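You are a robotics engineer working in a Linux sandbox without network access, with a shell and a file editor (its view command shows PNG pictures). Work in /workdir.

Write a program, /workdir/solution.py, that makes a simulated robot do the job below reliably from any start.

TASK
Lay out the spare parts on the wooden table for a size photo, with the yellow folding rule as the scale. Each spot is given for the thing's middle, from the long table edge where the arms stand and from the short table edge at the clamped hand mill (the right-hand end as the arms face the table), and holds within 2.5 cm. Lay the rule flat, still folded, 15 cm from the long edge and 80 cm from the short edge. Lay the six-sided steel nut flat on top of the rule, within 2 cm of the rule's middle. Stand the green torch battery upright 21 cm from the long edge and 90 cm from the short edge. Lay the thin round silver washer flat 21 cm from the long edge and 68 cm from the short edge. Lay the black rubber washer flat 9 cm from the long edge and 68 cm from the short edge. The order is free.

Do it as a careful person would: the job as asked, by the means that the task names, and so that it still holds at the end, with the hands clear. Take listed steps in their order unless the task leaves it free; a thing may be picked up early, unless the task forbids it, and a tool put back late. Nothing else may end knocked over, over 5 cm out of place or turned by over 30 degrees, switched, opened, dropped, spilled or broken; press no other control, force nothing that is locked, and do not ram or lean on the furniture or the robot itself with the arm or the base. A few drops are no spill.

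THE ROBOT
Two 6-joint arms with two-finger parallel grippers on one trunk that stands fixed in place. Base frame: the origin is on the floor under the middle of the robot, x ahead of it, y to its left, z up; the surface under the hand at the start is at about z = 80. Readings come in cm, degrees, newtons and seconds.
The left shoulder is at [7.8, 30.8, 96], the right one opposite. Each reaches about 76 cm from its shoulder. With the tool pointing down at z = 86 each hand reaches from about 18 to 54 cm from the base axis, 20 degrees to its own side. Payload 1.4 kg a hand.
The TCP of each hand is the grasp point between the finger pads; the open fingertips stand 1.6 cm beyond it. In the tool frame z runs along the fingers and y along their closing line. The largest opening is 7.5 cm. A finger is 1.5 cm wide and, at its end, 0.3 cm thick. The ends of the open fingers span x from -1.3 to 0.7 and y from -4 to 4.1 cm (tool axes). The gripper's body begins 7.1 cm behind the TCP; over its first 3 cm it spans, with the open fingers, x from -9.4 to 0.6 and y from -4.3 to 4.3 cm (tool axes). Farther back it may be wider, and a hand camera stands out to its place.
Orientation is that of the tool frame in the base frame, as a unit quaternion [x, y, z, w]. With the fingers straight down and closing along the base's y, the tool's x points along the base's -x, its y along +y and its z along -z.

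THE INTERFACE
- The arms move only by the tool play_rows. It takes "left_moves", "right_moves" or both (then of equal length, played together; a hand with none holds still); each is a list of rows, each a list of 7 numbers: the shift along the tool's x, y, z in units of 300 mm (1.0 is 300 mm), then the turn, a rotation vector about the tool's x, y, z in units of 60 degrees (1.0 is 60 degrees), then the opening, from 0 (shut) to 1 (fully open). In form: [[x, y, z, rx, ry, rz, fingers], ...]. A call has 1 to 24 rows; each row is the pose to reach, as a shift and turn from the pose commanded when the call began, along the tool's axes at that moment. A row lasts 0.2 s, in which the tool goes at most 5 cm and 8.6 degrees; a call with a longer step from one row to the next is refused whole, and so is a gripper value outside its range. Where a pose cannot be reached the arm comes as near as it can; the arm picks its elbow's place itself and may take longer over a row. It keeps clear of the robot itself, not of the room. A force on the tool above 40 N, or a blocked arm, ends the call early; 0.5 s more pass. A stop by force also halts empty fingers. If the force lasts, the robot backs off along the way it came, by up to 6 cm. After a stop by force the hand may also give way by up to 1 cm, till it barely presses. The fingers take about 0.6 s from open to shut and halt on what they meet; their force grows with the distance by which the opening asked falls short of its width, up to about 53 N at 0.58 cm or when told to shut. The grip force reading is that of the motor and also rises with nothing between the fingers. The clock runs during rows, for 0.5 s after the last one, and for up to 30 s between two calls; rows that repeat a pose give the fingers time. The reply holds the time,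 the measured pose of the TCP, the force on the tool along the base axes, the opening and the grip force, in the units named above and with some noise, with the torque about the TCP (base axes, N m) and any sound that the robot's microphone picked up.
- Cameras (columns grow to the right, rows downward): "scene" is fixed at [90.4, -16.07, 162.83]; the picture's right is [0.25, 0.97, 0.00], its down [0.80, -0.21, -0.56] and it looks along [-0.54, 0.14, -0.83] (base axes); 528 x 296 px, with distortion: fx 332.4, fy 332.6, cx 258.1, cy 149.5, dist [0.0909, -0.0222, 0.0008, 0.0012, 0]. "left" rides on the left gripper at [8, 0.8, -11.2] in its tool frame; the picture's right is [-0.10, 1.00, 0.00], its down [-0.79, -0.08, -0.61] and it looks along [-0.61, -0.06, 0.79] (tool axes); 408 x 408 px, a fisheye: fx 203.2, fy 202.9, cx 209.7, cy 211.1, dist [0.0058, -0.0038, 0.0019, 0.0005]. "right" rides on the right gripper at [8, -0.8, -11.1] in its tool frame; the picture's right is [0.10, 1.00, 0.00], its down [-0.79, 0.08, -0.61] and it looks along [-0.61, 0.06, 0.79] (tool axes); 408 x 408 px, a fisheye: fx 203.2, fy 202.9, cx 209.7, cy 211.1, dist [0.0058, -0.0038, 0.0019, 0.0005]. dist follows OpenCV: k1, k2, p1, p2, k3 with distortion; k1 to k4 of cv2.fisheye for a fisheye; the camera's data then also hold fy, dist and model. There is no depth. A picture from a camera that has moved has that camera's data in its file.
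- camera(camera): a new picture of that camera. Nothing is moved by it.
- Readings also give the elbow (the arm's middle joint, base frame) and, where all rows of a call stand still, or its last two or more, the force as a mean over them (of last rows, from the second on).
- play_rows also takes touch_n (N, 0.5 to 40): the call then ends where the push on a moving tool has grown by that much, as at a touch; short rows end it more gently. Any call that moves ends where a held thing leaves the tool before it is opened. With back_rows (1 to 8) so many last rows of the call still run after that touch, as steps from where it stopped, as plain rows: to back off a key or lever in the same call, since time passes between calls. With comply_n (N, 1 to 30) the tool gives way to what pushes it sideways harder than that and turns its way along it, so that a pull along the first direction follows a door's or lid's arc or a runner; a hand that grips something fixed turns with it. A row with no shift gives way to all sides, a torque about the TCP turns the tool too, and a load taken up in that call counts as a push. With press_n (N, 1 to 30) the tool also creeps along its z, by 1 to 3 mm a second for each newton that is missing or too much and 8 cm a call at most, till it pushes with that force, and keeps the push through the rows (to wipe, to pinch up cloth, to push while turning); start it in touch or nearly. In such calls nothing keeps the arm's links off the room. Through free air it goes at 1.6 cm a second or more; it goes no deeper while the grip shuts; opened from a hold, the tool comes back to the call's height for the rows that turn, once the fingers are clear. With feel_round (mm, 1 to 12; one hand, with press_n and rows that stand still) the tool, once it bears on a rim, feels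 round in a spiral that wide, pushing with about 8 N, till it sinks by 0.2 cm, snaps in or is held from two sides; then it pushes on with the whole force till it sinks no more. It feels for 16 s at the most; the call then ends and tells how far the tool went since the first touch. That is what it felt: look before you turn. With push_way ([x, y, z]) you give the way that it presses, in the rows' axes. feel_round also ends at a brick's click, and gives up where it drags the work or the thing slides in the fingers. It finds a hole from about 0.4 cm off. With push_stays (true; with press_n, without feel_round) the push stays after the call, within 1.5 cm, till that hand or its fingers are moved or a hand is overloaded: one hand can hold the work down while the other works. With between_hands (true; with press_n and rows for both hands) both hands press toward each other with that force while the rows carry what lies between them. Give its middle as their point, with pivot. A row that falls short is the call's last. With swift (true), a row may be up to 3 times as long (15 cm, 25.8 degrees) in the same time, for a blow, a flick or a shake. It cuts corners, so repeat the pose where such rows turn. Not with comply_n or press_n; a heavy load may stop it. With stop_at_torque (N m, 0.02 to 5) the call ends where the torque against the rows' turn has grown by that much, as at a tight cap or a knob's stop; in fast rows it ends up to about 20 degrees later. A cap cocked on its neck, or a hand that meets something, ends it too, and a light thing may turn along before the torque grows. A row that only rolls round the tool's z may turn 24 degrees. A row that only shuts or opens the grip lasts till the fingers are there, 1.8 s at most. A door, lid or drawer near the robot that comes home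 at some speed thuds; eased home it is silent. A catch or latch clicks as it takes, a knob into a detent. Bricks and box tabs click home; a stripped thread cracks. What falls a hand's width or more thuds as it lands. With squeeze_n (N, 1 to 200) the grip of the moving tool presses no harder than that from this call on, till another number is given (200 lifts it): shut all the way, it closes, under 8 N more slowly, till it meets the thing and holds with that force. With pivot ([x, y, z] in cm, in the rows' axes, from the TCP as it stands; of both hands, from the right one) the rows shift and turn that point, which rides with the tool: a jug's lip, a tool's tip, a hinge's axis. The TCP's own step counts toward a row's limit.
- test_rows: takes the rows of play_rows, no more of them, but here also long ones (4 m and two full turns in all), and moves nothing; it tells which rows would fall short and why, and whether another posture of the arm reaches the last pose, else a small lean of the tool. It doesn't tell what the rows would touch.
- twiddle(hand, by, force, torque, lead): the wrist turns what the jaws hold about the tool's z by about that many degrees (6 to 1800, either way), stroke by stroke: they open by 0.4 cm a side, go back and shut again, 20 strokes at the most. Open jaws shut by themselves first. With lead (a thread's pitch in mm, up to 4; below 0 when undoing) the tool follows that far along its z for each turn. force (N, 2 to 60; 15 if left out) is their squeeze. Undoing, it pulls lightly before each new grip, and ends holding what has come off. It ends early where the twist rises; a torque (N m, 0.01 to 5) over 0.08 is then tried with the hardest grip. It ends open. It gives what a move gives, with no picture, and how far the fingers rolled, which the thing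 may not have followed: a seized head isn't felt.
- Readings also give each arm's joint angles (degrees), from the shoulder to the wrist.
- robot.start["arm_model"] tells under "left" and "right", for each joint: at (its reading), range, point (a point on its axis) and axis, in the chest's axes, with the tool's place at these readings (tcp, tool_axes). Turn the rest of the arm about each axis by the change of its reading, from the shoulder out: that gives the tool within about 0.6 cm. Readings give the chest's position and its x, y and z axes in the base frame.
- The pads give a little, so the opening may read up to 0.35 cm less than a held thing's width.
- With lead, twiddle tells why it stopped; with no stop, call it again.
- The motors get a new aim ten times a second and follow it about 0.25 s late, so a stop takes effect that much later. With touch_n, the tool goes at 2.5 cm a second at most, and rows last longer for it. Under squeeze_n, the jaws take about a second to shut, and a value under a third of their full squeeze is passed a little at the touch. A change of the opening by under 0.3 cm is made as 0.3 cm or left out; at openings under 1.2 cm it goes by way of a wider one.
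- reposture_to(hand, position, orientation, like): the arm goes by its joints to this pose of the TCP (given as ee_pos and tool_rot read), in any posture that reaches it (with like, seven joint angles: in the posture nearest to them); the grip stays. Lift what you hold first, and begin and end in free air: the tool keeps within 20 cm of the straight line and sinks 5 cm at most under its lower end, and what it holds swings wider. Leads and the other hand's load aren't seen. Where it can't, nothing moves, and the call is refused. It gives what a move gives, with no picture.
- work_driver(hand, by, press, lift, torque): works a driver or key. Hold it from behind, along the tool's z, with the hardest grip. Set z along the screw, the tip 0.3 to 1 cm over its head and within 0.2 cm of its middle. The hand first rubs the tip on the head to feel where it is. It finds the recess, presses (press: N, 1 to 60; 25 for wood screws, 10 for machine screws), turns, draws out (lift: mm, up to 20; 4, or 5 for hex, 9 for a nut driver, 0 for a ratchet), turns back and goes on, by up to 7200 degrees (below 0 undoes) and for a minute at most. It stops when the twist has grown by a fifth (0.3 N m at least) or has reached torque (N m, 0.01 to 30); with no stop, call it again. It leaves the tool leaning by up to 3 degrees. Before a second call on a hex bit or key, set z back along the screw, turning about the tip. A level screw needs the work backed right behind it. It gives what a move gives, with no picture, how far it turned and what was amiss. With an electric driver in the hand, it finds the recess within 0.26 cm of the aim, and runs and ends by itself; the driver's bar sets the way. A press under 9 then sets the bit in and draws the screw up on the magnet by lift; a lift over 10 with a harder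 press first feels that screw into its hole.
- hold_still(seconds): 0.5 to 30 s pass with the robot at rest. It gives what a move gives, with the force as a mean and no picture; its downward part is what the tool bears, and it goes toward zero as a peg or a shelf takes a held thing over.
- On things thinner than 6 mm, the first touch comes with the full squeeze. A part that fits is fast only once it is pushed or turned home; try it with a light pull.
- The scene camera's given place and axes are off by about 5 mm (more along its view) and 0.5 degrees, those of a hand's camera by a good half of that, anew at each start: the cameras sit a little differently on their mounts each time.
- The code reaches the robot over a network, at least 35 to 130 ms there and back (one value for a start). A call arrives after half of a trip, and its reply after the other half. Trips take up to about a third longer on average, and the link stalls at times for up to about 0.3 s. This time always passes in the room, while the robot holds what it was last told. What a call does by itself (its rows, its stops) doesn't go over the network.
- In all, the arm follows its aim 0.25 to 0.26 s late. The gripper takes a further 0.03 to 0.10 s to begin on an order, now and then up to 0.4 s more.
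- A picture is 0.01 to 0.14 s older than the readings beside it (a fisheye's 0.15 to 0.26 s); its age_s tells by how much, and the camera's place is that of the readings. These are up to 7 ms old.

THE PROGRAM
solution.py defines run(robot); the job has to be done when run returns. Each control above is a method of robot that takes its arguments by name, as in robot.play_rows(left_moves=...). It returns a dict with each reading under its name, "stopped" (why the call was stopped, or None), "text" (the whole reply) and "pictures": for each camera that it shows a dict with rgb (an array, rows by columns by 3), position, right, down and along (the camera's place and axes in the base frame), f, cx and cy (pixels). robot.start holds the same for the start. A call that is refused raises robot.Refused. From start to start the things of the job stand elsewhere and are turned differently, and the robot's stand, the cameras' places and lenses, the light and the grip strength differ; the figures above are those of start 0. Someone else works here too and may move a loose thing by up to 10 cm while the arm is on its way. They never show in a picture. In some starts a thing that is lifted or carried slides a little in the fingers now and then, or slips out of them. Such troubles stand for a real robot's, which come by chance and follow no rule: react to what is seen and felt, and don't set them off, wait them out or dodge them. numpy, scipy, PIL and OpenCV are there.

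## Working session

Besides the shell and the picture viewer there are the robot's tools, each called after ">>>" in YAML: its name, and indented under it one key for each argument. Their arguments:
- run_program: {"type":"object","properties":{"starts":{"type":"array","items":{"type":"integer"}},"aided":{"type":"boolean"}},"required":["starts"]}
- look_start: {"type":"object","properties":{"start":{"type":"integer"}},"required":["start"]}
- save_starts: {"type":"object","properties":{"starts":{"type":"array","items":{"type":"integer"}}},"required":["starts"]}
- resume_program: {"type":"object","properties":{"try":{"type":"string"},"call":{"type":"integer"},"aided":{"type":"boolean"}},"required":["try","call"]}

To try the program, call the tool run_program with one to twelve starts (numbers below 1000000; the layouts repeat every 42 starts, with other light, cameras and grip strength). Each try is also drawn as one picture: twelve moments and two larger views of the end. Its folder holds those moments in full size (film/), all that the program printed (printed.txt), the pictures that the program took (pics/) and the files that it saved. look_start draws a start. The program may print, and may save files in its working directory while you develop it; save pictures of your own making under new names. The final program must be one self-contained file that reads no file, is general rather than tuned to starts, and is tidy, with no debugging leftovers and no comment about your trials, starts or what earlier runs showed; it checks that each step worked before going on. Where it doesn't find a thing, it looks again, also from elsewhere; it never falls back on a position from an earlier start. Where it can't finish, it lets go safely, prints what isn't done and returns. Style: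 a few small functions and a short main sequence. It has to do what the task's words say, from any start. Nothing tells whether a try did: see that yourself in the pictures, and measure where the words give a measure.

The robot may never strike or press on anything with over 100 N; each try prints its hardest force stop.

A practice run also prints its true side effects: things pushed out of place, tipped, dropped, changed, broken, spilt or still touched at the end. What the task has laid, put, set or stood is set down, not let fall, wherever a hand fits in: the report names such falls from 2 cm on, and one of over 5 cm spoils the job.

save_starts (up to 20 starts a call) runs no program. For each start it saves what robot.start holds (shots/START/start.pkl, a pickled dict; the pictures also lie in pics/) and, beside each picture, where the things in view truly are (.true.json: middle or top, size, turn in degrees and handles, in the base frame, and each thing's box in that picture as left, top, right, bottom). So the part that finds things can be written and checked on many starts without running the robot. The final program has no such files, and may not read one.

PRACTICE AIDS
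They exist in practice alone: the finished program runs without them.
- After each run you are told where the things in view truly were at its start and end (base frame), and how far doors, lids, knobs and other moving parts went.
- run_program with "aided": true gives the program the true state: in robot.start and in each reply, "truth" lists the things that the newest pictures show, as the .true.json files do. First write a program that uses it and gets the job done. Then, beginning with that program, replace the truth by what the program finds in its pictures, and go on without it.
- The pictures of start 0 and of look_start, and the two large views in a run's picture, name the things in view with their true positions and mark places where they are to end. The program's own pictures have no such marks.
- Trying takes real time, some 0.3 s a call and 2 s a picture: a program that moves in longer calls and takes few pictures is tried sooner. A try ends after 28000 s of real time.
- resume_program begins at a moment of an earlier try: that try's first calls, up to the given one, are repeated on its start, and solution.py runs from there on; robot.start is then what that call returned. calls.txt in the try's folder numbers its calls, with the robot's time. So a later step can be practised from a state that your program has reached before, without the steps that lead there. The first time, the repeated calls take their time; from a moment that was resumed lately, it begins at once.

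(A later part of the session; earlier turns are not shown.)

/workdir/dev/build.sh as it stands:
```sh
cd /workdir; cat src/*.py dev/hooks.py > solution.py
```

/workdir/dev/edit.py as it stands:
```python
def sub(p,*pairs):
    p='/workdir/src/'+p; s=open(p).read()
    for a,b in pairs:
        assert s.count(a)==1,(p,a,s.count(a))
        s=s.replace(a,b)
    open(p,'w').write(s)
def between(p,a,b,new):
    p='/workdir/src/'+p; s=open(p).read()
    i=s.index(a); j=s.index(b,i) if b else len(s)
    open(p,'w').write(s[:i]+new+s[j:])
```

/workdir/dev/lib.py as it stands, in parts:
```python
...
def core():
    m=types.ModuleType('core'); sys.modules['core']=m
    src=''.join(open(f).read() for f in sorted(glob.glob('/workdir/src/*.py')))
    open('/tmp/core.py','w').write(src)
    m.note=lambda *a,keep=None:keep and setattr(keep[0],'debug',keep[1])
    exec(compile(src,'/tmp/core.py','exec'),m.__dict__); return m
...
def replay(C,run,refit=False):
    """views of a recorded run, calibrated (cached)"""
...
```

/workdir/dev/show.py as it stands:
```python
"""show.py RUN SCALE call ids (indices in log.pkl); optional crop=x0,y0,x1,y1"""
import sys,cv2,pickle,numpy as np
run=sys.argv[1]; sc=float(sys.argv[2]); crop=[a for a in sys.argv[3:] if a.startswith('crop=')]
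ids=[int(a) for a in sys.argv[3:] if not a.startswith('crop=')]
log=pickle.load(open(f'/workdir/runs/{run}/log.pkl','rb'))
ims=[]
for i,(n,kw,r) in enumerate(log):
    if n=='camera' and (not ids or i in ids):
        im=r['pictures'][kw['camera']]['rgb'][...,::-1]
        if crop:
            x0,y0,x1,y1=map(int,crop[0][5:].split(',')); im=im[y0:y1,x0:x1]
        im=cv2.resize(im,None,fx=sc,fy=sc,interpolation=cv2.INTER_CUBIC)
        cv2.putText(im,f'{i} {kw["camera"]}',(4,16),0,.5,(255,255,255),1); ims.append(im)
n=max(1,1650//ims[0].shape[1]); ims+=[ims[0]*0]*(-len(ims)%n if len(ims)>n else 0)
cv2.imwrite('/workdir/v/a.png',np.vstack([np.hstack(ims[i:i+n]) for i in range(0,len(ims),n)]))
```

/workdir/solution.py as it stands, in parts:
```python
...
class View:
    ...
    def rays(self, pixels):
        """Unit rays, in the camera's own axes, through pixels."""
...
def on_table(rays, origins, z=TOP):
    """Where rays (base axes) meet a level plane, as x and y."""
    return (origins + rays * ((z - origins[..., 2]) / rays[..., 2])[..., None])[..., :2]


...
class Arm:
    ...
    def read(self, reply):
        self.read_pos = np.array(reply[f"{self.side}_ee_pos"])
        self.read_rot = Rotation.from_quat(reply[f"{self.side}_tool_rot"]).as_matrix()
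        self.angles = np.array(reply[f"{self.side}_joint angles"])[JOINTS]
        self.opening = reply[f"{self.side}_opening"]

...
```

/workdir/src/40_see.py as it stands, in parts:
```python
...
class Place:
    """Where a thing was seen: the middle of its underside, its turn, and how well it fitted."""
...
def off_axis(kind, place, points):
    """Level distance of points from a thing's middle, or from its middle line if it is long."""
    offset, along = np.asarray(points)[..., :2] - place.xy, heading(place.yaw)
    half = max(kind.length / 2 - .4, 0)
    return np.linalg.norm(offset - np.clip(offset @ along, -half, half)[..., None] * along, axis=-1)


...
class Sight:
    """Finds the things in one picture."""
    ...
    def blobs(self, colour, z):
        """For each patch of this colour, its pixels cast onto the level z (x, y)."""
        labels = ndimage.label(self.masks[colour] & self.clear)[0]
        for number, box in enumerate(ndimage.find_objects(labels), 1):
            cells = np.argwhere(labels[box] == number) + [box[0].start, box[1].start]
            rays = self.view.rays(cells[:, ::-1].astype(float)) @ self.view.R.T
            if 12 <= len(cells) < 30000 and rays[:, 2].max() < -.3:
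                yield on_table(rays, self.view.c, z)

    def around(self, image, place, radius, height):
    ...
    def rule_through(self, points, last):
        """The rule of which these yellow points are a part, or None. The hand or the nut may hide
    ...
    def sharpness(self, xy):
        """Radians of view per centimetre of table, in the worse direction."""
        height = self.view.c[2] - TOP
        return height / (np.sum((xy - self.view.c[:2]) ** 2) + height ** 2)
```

```bash
cd /workdir/dev; sed -n 1,66p ../runs/017_start54/notes.txt | cut -c1-200; python events.py 013 016 017 | cut -c1-420; python show.py 017_start54 1.3 116 119 122
```

```text
  grain 1.6 534 120
  grain 3.2 510 125
  grain 1.6 535 127
  grain 0.8 533 125
  pick folding rule [(77.0, 7, 55.0, 13.0), (1.6, 1, 76.0, 34.0), (-0.1, 1, 80.0, 25.0)]
  pick battery [(8.9, 1, 46.0, 31.0)]
  pick silver washer [(73.6, 6, 45.0, -30.0), (-0.8, 2, 75.0, 6.0), (-0.8, 1, 76.0, -39.0)]
  pick rubber washer [(17.9, 7, 58.0, -20.0), (-1.6, 1, 78.0, -34.0), (-2.1, 1, 73.0, -42.0)]
  pick steel nut [(25.9, 4, 65.0, -22.0), (0.8, 1, 76.0, -39.0), (-1.1, 2, 74.0, 7.0)]
survey [ 40.41 -83.47] ('folding rule', array([55.16, 12.82])) ('battery', array([46.23, 30.97])) ('silver washer', array([ 45.4 , -30.14])) ('rubber washer', array([ 58.38, -19.51])) ('steel nut', ar
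TRANSFER 39 rubber washer right take [ 58.38 -19.51] 11 lean 20 2.9 put [ 49.41 -15.47] 18 8.3
confirm 43 rubber washer [(array([ 58.38, -19.48]), 0, 1.99, 0.0)] [ 1.78  3.23  2.25  2.29  1.8  -3.8  -0.99 -1.28]
confirm 46 rubber washer [(array([ 58.25, -19.51]), 0, 1.98, 0.0)] [ 2.17  3.52  2.55  4.57  2.44 -3.36 -5.28 -0.98]
  lower 1.2 [-0.18 -0.15  0.61] lag [ 0.02 -0.29  0.3 ] 
  lower 0.45 [-0.19 -0.03  0.56] lag [-0.16 -0.32  0.41] 
  lower -0.5 [-0.08  0.03  0.09] lag [-0.24 -0.29  0.9 ] 
  lower -0.5 [-0.08  0.02  0.07] lag [-0.32 -0.27  0.9 ] 
  gripped 1.46 [0.7  0.25 0.06]
  lifted 1.5 2 1.46 
  carried 1.5 1.46 [-0.02 -0.22 -0.47] 
  carried 1.5 1.46 [-0.02 -0.15 -0.46] 
  lower 1.2 [-0.24 -0.22  1.22] lag [-0.24 -0.22  0.42] 
  lower 0.45 [ 0.01 -0.05  0.28] lag [-0.23 -0.26  0.3 ] 
  lower 0 [0.31 0.09 0.2 ] lag [ 0.08 -0.17  0.5 ] 
  lower 0 [0.27 0.09 0.04] lag [ 0.35 -0.08  0.54] 
confirm 63 rubber washer [(array([ 49.84, -15.47]), 0, 1.8, 0.0)] [ 2.5   3.4   3.75  2.96  1.2  -4.42 -2.83 -1.44]
TRANSFER 64 silver washer right take [ 45.4  -30.14] 0 lean 28 9.0 put [ 61.41 -15.47] 15 3.9
confirm 68 silver washer [(array([ 45.46, -30.14]), 0, 2.0, 0.0)] [1.83 3.24 3.07 2.21 2.59 3.11 2.48 0.17]
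confirm 71 silver washer [(array([ 45.43, -30.14]), 0, 2.0, 0.0)] [ 1.93  3.17  3.21  2.79  3.23  3.05  1.09 -0.21]
  lower 1.2 [ 0.09 -0.09  1.22] lag [ 0.19 -0.28  0.49] 
  lower 0.45 [-0.07  0.02  0.45] lag [ 0.12 -0.25  0.49] 
  lower -0.5 [-0.05  0.08  0.09] lag [ 0.07 -0.18  0.9 ] 
  lower -0.5 [-0.02  0.01  0.07] lag [ 0.05 -0.17  0.9 ] 
  gripped 2.18 [0.61 0.07 0.06]
  lifted 1.5 3 2.18 
  carried 1.5 2.18 [ 0.03 -0.17  0.1 ] 
  carried 1.5 2.18 [-0.02 -0.25  0.24] 
  carried 1.5 2.18 [ 0.11 -0.11  0.47] 
  lower 1.2 [ 0.02 -0.09  1.15] lag [ 0.02 -0.09  0.35] 
  lower 0.45 [-0.03 -0.02  0.57] lag [-0.   -0.1   0.48] 
  lower 0 [0.24 0.04 0.43] lag [ 0.24 -0.06  0.9 ] 
  lower 0 [0.28 0.09 0.09] lag [0.52 0.03 0.9 ] 
confirm 89 silver washer [(array([ 62.07, -15.37]), 0, 2.0, 0.0)] [1.92 3.44 3.05 2.49 2.26 3.46 3.89 0.32]
TRANSFER 90 folding rule left take [55.16 12.82] -30 lean 28 7.0 put [55.41 -3.47] -30 5.1
confirm 95 folding rule [(array([55.46, 12.51]), 150, 1.96, 0.0)] 
confirm 98 folding rule [(array([55.32, 12.68]), 150, 2.03, 0.0)] 
  lower 1.2 [0.03 0.   1.18] lag [0.18 0.16 0.69] 
  lower 0.45 [ 0.08 -0.    0.61] lag [0.27 0.16 0.85] 
  lower -0.5 [ 0.18 -0.04  0.17] lag [0.45 0.12 0.9 ] 
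  lower -0.5 [ 0.16 -0.04  0.19] lag [0.61 0.07 0.9 ] 
  gripped 1.56 [-0.02 -0.41  0.12]
  lifted 2.4 3 1.56 
  carried 2.4 1.56 [-0.3   0.15 -0.07] 
  carried 2.4 1.56 [-0.15  0.13  0.26] 
  carried 2.4 1.56 [-0.04  0.13  0.29] 
  lower 1.2 [0.05 0.05 1.3 ] lag [0.05 0.05 0.5 ] 
  lower 0.45 [ 0.03 -0.02  0.6 ] lag [0.09 0.03 0.64] 
  lower 0 [ 0.37 -0.29  0.2 ] lag [ 0.46 -0.26  0.84] 
  lower 0 [ 0.36 -0.28  0.23] lag [ 0.8  -0.54  0.9 ] 
confirm 116 folding rule [(array([56.74, -4.25]), 150, 1.72, 0.0)] 
TRANSFER 117 folding rule left take [56.74 -4.25] -30 lean 32 7.8 put [55.41 -3.47] 0 6.9
confirm 119 folding rule [(array([56.59, -4.23]), 150, 1.61, 0.0)] 
confirm 122 folding rule [] 
SEARCH folding rule [56.59 -4.23]
  pick folding rule [(58.7, 2, 56.0, -4.0)]
  found [56.05 -3.63] 80.0 2
013_start7 142 OK  [0.4 0.1 0.4 0.4 0.2] fan 0.1 | 82:slide folding rule [-0.5  0.7 -0.1] tilt 1 open 1.57 | 105:slide torch battery [0.3 0.7 0.1] tilt 0 open 3.11
013_start10 143 OK  [0.7 0.1 0.4 0.6 0.2] fan 0.0 | 60:slide steel washer [-0.2 -0.8  0.1] tilt 1 open 2.27 | 126:slide large nut [-0.5 -0.6  0.1] tilt 1 open 1.62
013_start11 158 OK  [0.6 1.3 0.4 0.5 0.3] fan 0.1 | 31:moved tap washer [5.3 0.8 0. ] tilt 0 | 93:slide folding rule [0.5 1.  0.7] tilt 3 open 1.55 | 94:slide folding rule [-0.8 -0.4 -0.5] tilt 2 open 1.55
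013_start13 155 OK  [0.6 0.2 0.5 0.6 0.2] fan 0.0 | 50:moved steel washer [-0.5 -5.6  0. ] tilt 0
013_start14 164 OK  [0.9 1.6 0.3 0.5 0.4] fan 0.2 | 61:STOP  the held thing left the too | 61:slide steel washer [ 1.3 -0.7  1.1] tilt 0 open 0.52 | 100:slide folding rule [0.3 1.3 1. ] tilt 3 open 1.55 | 101:slide folding rule [-0.5 -0.4 -0.4] tilt 2 open 1.55 | 121:slide torch battery [1.4 0.7 1.2] tilt 2 open 3.07
013_start15 198 OK  [0.6 1.2 0.6 0.4 0.4] fan 0.1 | 106:slide torch battery [1.  0.1 1.8] tilt 1 open 3.11 | 179:slide large nut [-0.7 -0.4 -0.3] tilt 1 open 1.81
013_start17 158 OK  [0.5 0.2 0.5 0.3 0.3] fan 0.1 | 29:moved tap washer [-0.5 -1.2  0. ] tilt 0 | 30:moved tap washer [-0.6 -1.4  0. ] tilt 0 | 31:moved tap washer [-1.6 -3.7  0. ] tilt 0 | 96:slide folding rule [-0.4  0.5  0.5] tilt 1 open 1.57
013_start18 144 OK  [0.5 0.3 0.5 0.4 0.1] fan 0.5 | 129:slide large nut [-0.2 -0.8  0.2] tilt 1 open 1.6
016_start11 194 OK  [0.7 1.5 0.4 0.4 0.2] fan 0.0 | 68:moved steel washer [7.  1.7 0. ] tilt 0 | 69:moved steel washer [1.2 0.3 0. ] tilt 0 | 117:slide folding rule [0.2 1.1 0.7] tilt 2 open 1.55 | 122:slide folding rule [-0.5 -0.4 -0.4] tilt 1 open 1.55
016_start14 179 OK  [0.7 1.2 0.4 0.2 0.2] fan 0.9 | 104:slide folding rule [0.7 0.1 1.2] tilt 0 open 1.63 | 106:slide folding rule [0.5 1.5 0.8] tilt 2 open 1.52 | 107:slide folding rule [-0.8 -0.5 -0.5] tilt 0 open 1.52 | 128:slide torch battery [1.5 0.6 1.4] tilt 1 open 3.07
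016_start19 192 OK  [0.4 0.7 0.1 0.3 0.2] fan 0.0 | 44:moved tap washer [-1.7 -6.2  0. ] tilt 0 | 45:moved tap washer [-0.7 -2.4  0. ] tilt 0
016_start20 178 OK  [0.4 1.  0.6 0.4 0.2] fan 0.0 | 105:slide folding rule [-0.2  0.6  0.5] tilt 1 open 1.57 | 128:slide torch battery [0.6 0.2 1.2] tilt 0 open 3.07 | 131:slide torch battery [0.8 0.4 0.1] tilt 0 open 3.07
016_start21 190 OK  [0.6 0.3 0.3 0.5 0.4] fan 0.0 | 
016_start23 175 OK  [0.9 1.5 0.4 0.4 0.2] fan 0.0 | 55:slide tap washer [ 0.4 -0.8  0.1] tilt 3 open 1.67 | 80:slide steel washer [ 0.3 -0.9  0.2] tilt 2 open 2.21 | 151:slide large nut [-0.3 -0.7  0.2] tilt 0 open 1.84
016_start24 174 OK  [0.6 0.1 0.2 0.2 0.4] fan 0.0 | 80:slide steel washer [-0.1 -0.7  0.2] tilt 0 open 2.2 | 152:slide large nut [-0.6 -0.6  0.1] tilt 0 open 1.84
016_start25 191 OK  [0.5 0.3 0.1 0.2 0.3] fan 0.0 | 41:moved tap washer [0.9 1.9 0. ] tilt 0 | 42:moved tap washer [3.1 6.4 0. ] tilt 0 | 65:slide tap washer [-0.6  0.6 -0.1] tilt 2 open 1.66 | 90:slide steel washer [ 1.5 -0.3  0.9] tilt 3 open 2.21 | 91:slide steel washer [-1.1 -0.  -0.8] tilt 1 open 2.21 | 168:slide large nut [-0.1 -1.1  0.2] tilt 0 open 1.59
017_start27 177 OK  [0.5 0.5 0.5 0.3 0.6] fan 0.0 | 55:slide tap washer [-0.1 -0.9  0.3] tilt 1 open 1.68 | 79:slide steel washer [ 0.  -0.8  0.2] tilt 1 open 2.28 | 156:slide large nut [-0.2 -0.7  0.3] tilt 1 open 1.82
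017_start28 214 BAD [16.  21.2 10.9  8.5 46.3] fan 0.0 | 
017_start29 227 OK  [0.6 0.6 0.4 0.4 0.3] fan 0.0 | 79:STOP  the held thing left the too | 79:slide folding rule [1.5 3.3 2.5] tilt 0 open 0.0 | 99:STOP  the held thing left the too | 99:slide folding rule [0.9 0.8 2.6] tilt 0 open 0.0
017_start30 175 OK  [0.4 0.5 0.6 0.5 0.2] fan 0.0 | 
017_start43 192 OK  [0.4 0.6 0.2 0.4 0. ] fan 0.1 | 
017_start44 192 OK  [0.2 0.4 0.4 0.5 0.1] fan 0.0 | 
017_start53 185 OK  [0.  0.9 0.5 0.5 0.4] fan 0.0 | 113:moved torch battery [-1.5 -5.8  0. ] tilt 0 | 114:moved torch battery [-0.5 -2.1  0. ] tilt 0
017_start54 193 OK  [0.9 0.8 0.7 0.5 0.4] fan 0.0 | 
017_start56 182 OK  [0.4 0.3 0.5 0.1 0.1] fan 0.1 | 106:slide folding rule [-0.   1.1  0.6] tilt 2 open 1.56 | 130:slide torch battery [0.1 0.8 0.2] tilt 1 open 3.19
017_start58 187 OK  [0.5 0.2 0.3 0.4 0.4] fan 0.2 | 80:slide folding rule [-0.6  0.6  0.5] tilt 1 open 1.58
017_start64 192 OK  [0.5 0.4 0.5 0.4 0.5] fan 0.3 | 102:STOP  the held thing left the too | 102:slide folding rule [0.4 3.7 2.7] tilt 0 open 0.0
017_start68 253 OK  [0.5 0.4 0.7 0.4 0.4] fan 0.1 | 52:STOP  the held thing left the too | 52:slide folding rule [1.2 1.3 2.5] tilt 0 open 0.0
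```

View /workdir/v/a.png

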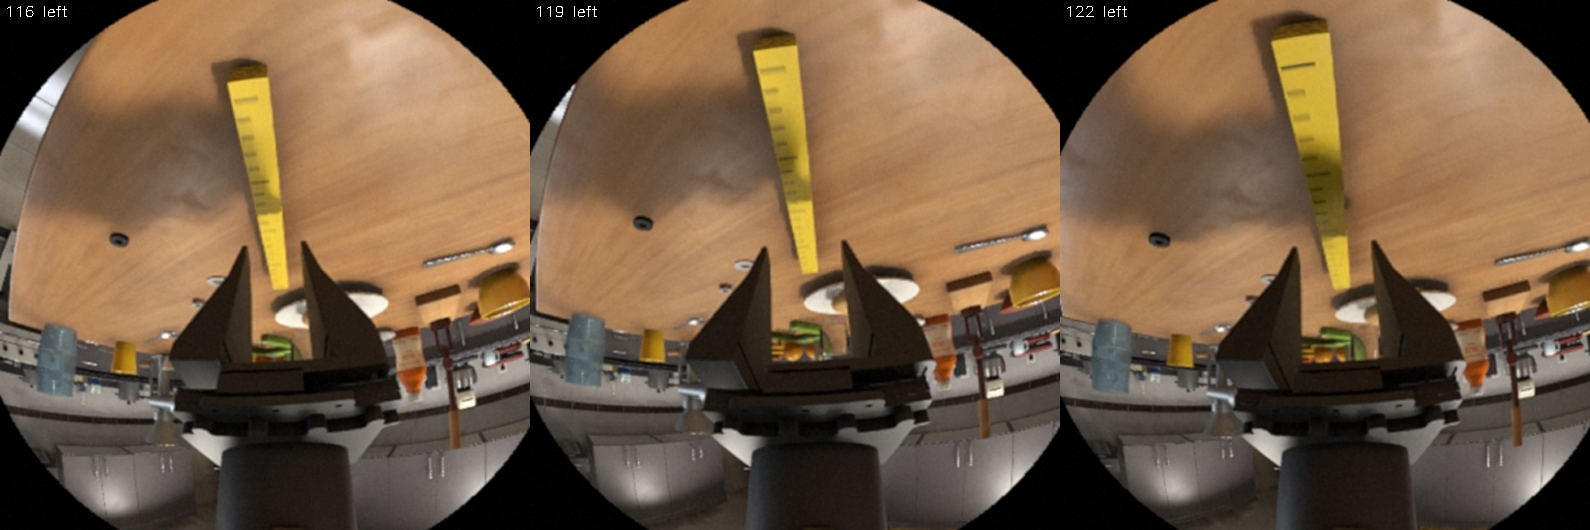

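```bash
cd /workdir/dev; cat > a_tmp2.py <<'E'
from lib import *; import cv2
C=core()
cal,V,log=replay(C,'017_start54'); ims=[]
for v in V:
    if v.call in (116,119,122):
        s=C.Sight(v); last=C.Place(np.array([56.59,-4.23]),150)
        for pts in s.blobs('yellow',81):
            mid=pts.mean(0); ax=np.linalg.eigh(np.cov(pts.T))[1]
            print(v.call,len(pts),mid,np.ptp(np.percentile((pts-mid)@ax,[.5,99.5],0),axis=0),C.off_axis(C.RULE,last,mid),s.sharpness(mid),s.rule_through(pts,last))
        print(s.shade[90:200:8,205], s.lime[90:200:8,205])
        ims.append(np.uint8(np.dstack([s.masks['yellow'],s.masks['yellow']&s.clear,s.clear*.3])*255))
cv2.imwrite('/workdir/v/a.png',np.hstack(ims))
E
python a_tmp2.py
```

```text
116 21 [46.42  1.84] [0.16 0.47] 1.208880158043875 0.07308000893988005 None
116 4175 [52.72 -1.95] [ 2.04 24.17] 0.0407910878636957 0.04308898669434227 Place(xy=array([56.74, -4.27]), yaw=np.float64(149.38972835639504), z=80.0, score=np.float64(1.717043803608973), spread=0.0)
[ 0.35  0.34  0.3   0.28  0.25  0.23 -0.01  0.01 -0.09 -0.11  0.31  0.34  0.4   0.33] [0.74 0.77 0.78 0.77 0.8  0.81 0.8  0.71 0.58 0.57 0.79 0.78 0.75 0.64]
119 4710 [52.58 -1.92] [ 2.04 24.1 ] 0.004761740969719447 0.046677884942697125 Place(xy=array([56.58, -4.24]), yaw=np.float64(149.1840873649887), z=80.0, score=np.float64(1.6087380027648512), spread=0.0)
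[ 0.28  0.21  0.13  0.05  0.01  0.06 -0.1  -0.1   0.    0.31  0.39  0.4   0.32 -0.07] [0.81 0.83 0.84 0.83 0.81 0.73 0.61 0.56 0.66 0.75 0.78 0.77 0.6  0.45]
122 14 [46.35  1.67] [0.13 0.18] 1.16754850773134 0.09731267822430383 None
122 21 [46.09  1.24] [0.15 0.26] 1.289628811025108 0.09633214655299298 None
[ 0.33  0.33  0.26  0.08 -0.28 -0.52 -0.49 -0.51 -0.45 -0.36 -0.35 -0.32  0.26  0.33] [0.86 0.86 0.88 0.92 0.99 1.   0.97 0.95 0.8  0.58 0.53 0.44 0.7  0.68]
```

View /workdir/v/a.png

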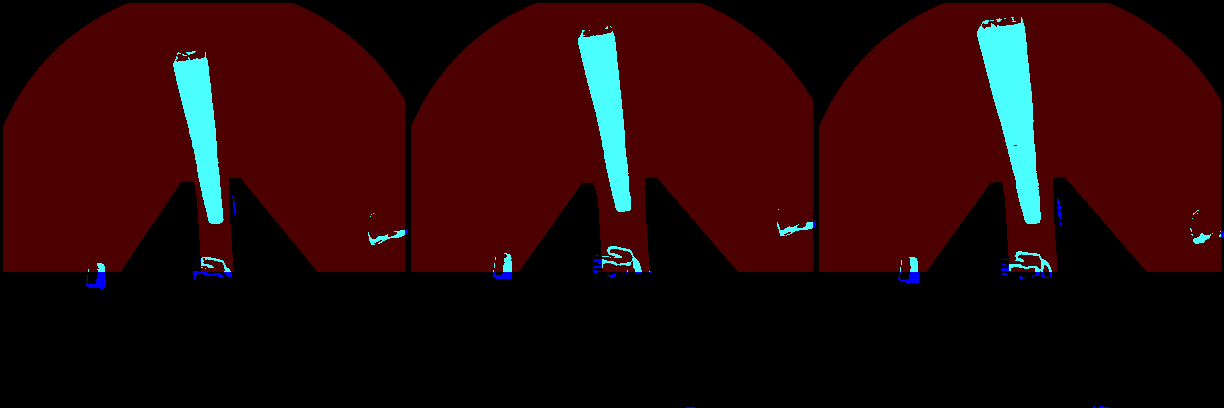

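```bash
cd /workdir/dev; python - <<'E'
from edit import *
sub('40_see.py',
("""            if 12 <= len(cells) < 30000 and rays[:, 2].max() < -.3:
                yield on_table(rays, self.view.c, z)
""","""            steep = rays[:, 2] < -.3
            if 12 <= len(cells) < 30000 and steep.mean() > .9:
                yield on_table(rays[steep], self.view.c, z)
"""))
E
python a_tmp2.py | grep -v "^\["; cd ..; sh dev/build.sh; python -c "import ast;ast.parse(open('solution.py').read())"
```

```text
116 21 [46.42  1.84] [0.16 0.47] 1.208880158043875 0.07308000893988005 None
116 4175 [52.72 -1.95] [ 2.04 24.17] 0.0407910878636957 0.04308898669434227 Place(xy=array([56.74, -4.27]), yaw=np.float64(149.38972835639504), z=80.0, score=np.float64(1.717043803608973), spread=0.0)
119 4710 [52.58 -1.92] [ 2.04 24.1 ] 0.004761740969719447 0.046677884942697125 Place(xy=array([56.58, -4.24]), yaw=np.float64(149.1840873649887), z=80.0, score=np.float64(1.6087380027648512), spread=0.0)
122 6516 [51.65 -1.42] [ 1.96 23.98] 0.0331050767692029 0.0585780710176234 Place(xy=array([56.  , -3.89]), yaw=np.float64(149.67933414323196), z=80.0, score=np.float64(1.6753940425856289), spread=0.0)
122 14 [46.35  1.67] [0.13 0.18] 1.16754850773134 0.09731267822430383 None
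122 21 [46.09  1.24] [0.15 0.26] 1.289628811025108 0.09633214655299298 None
```

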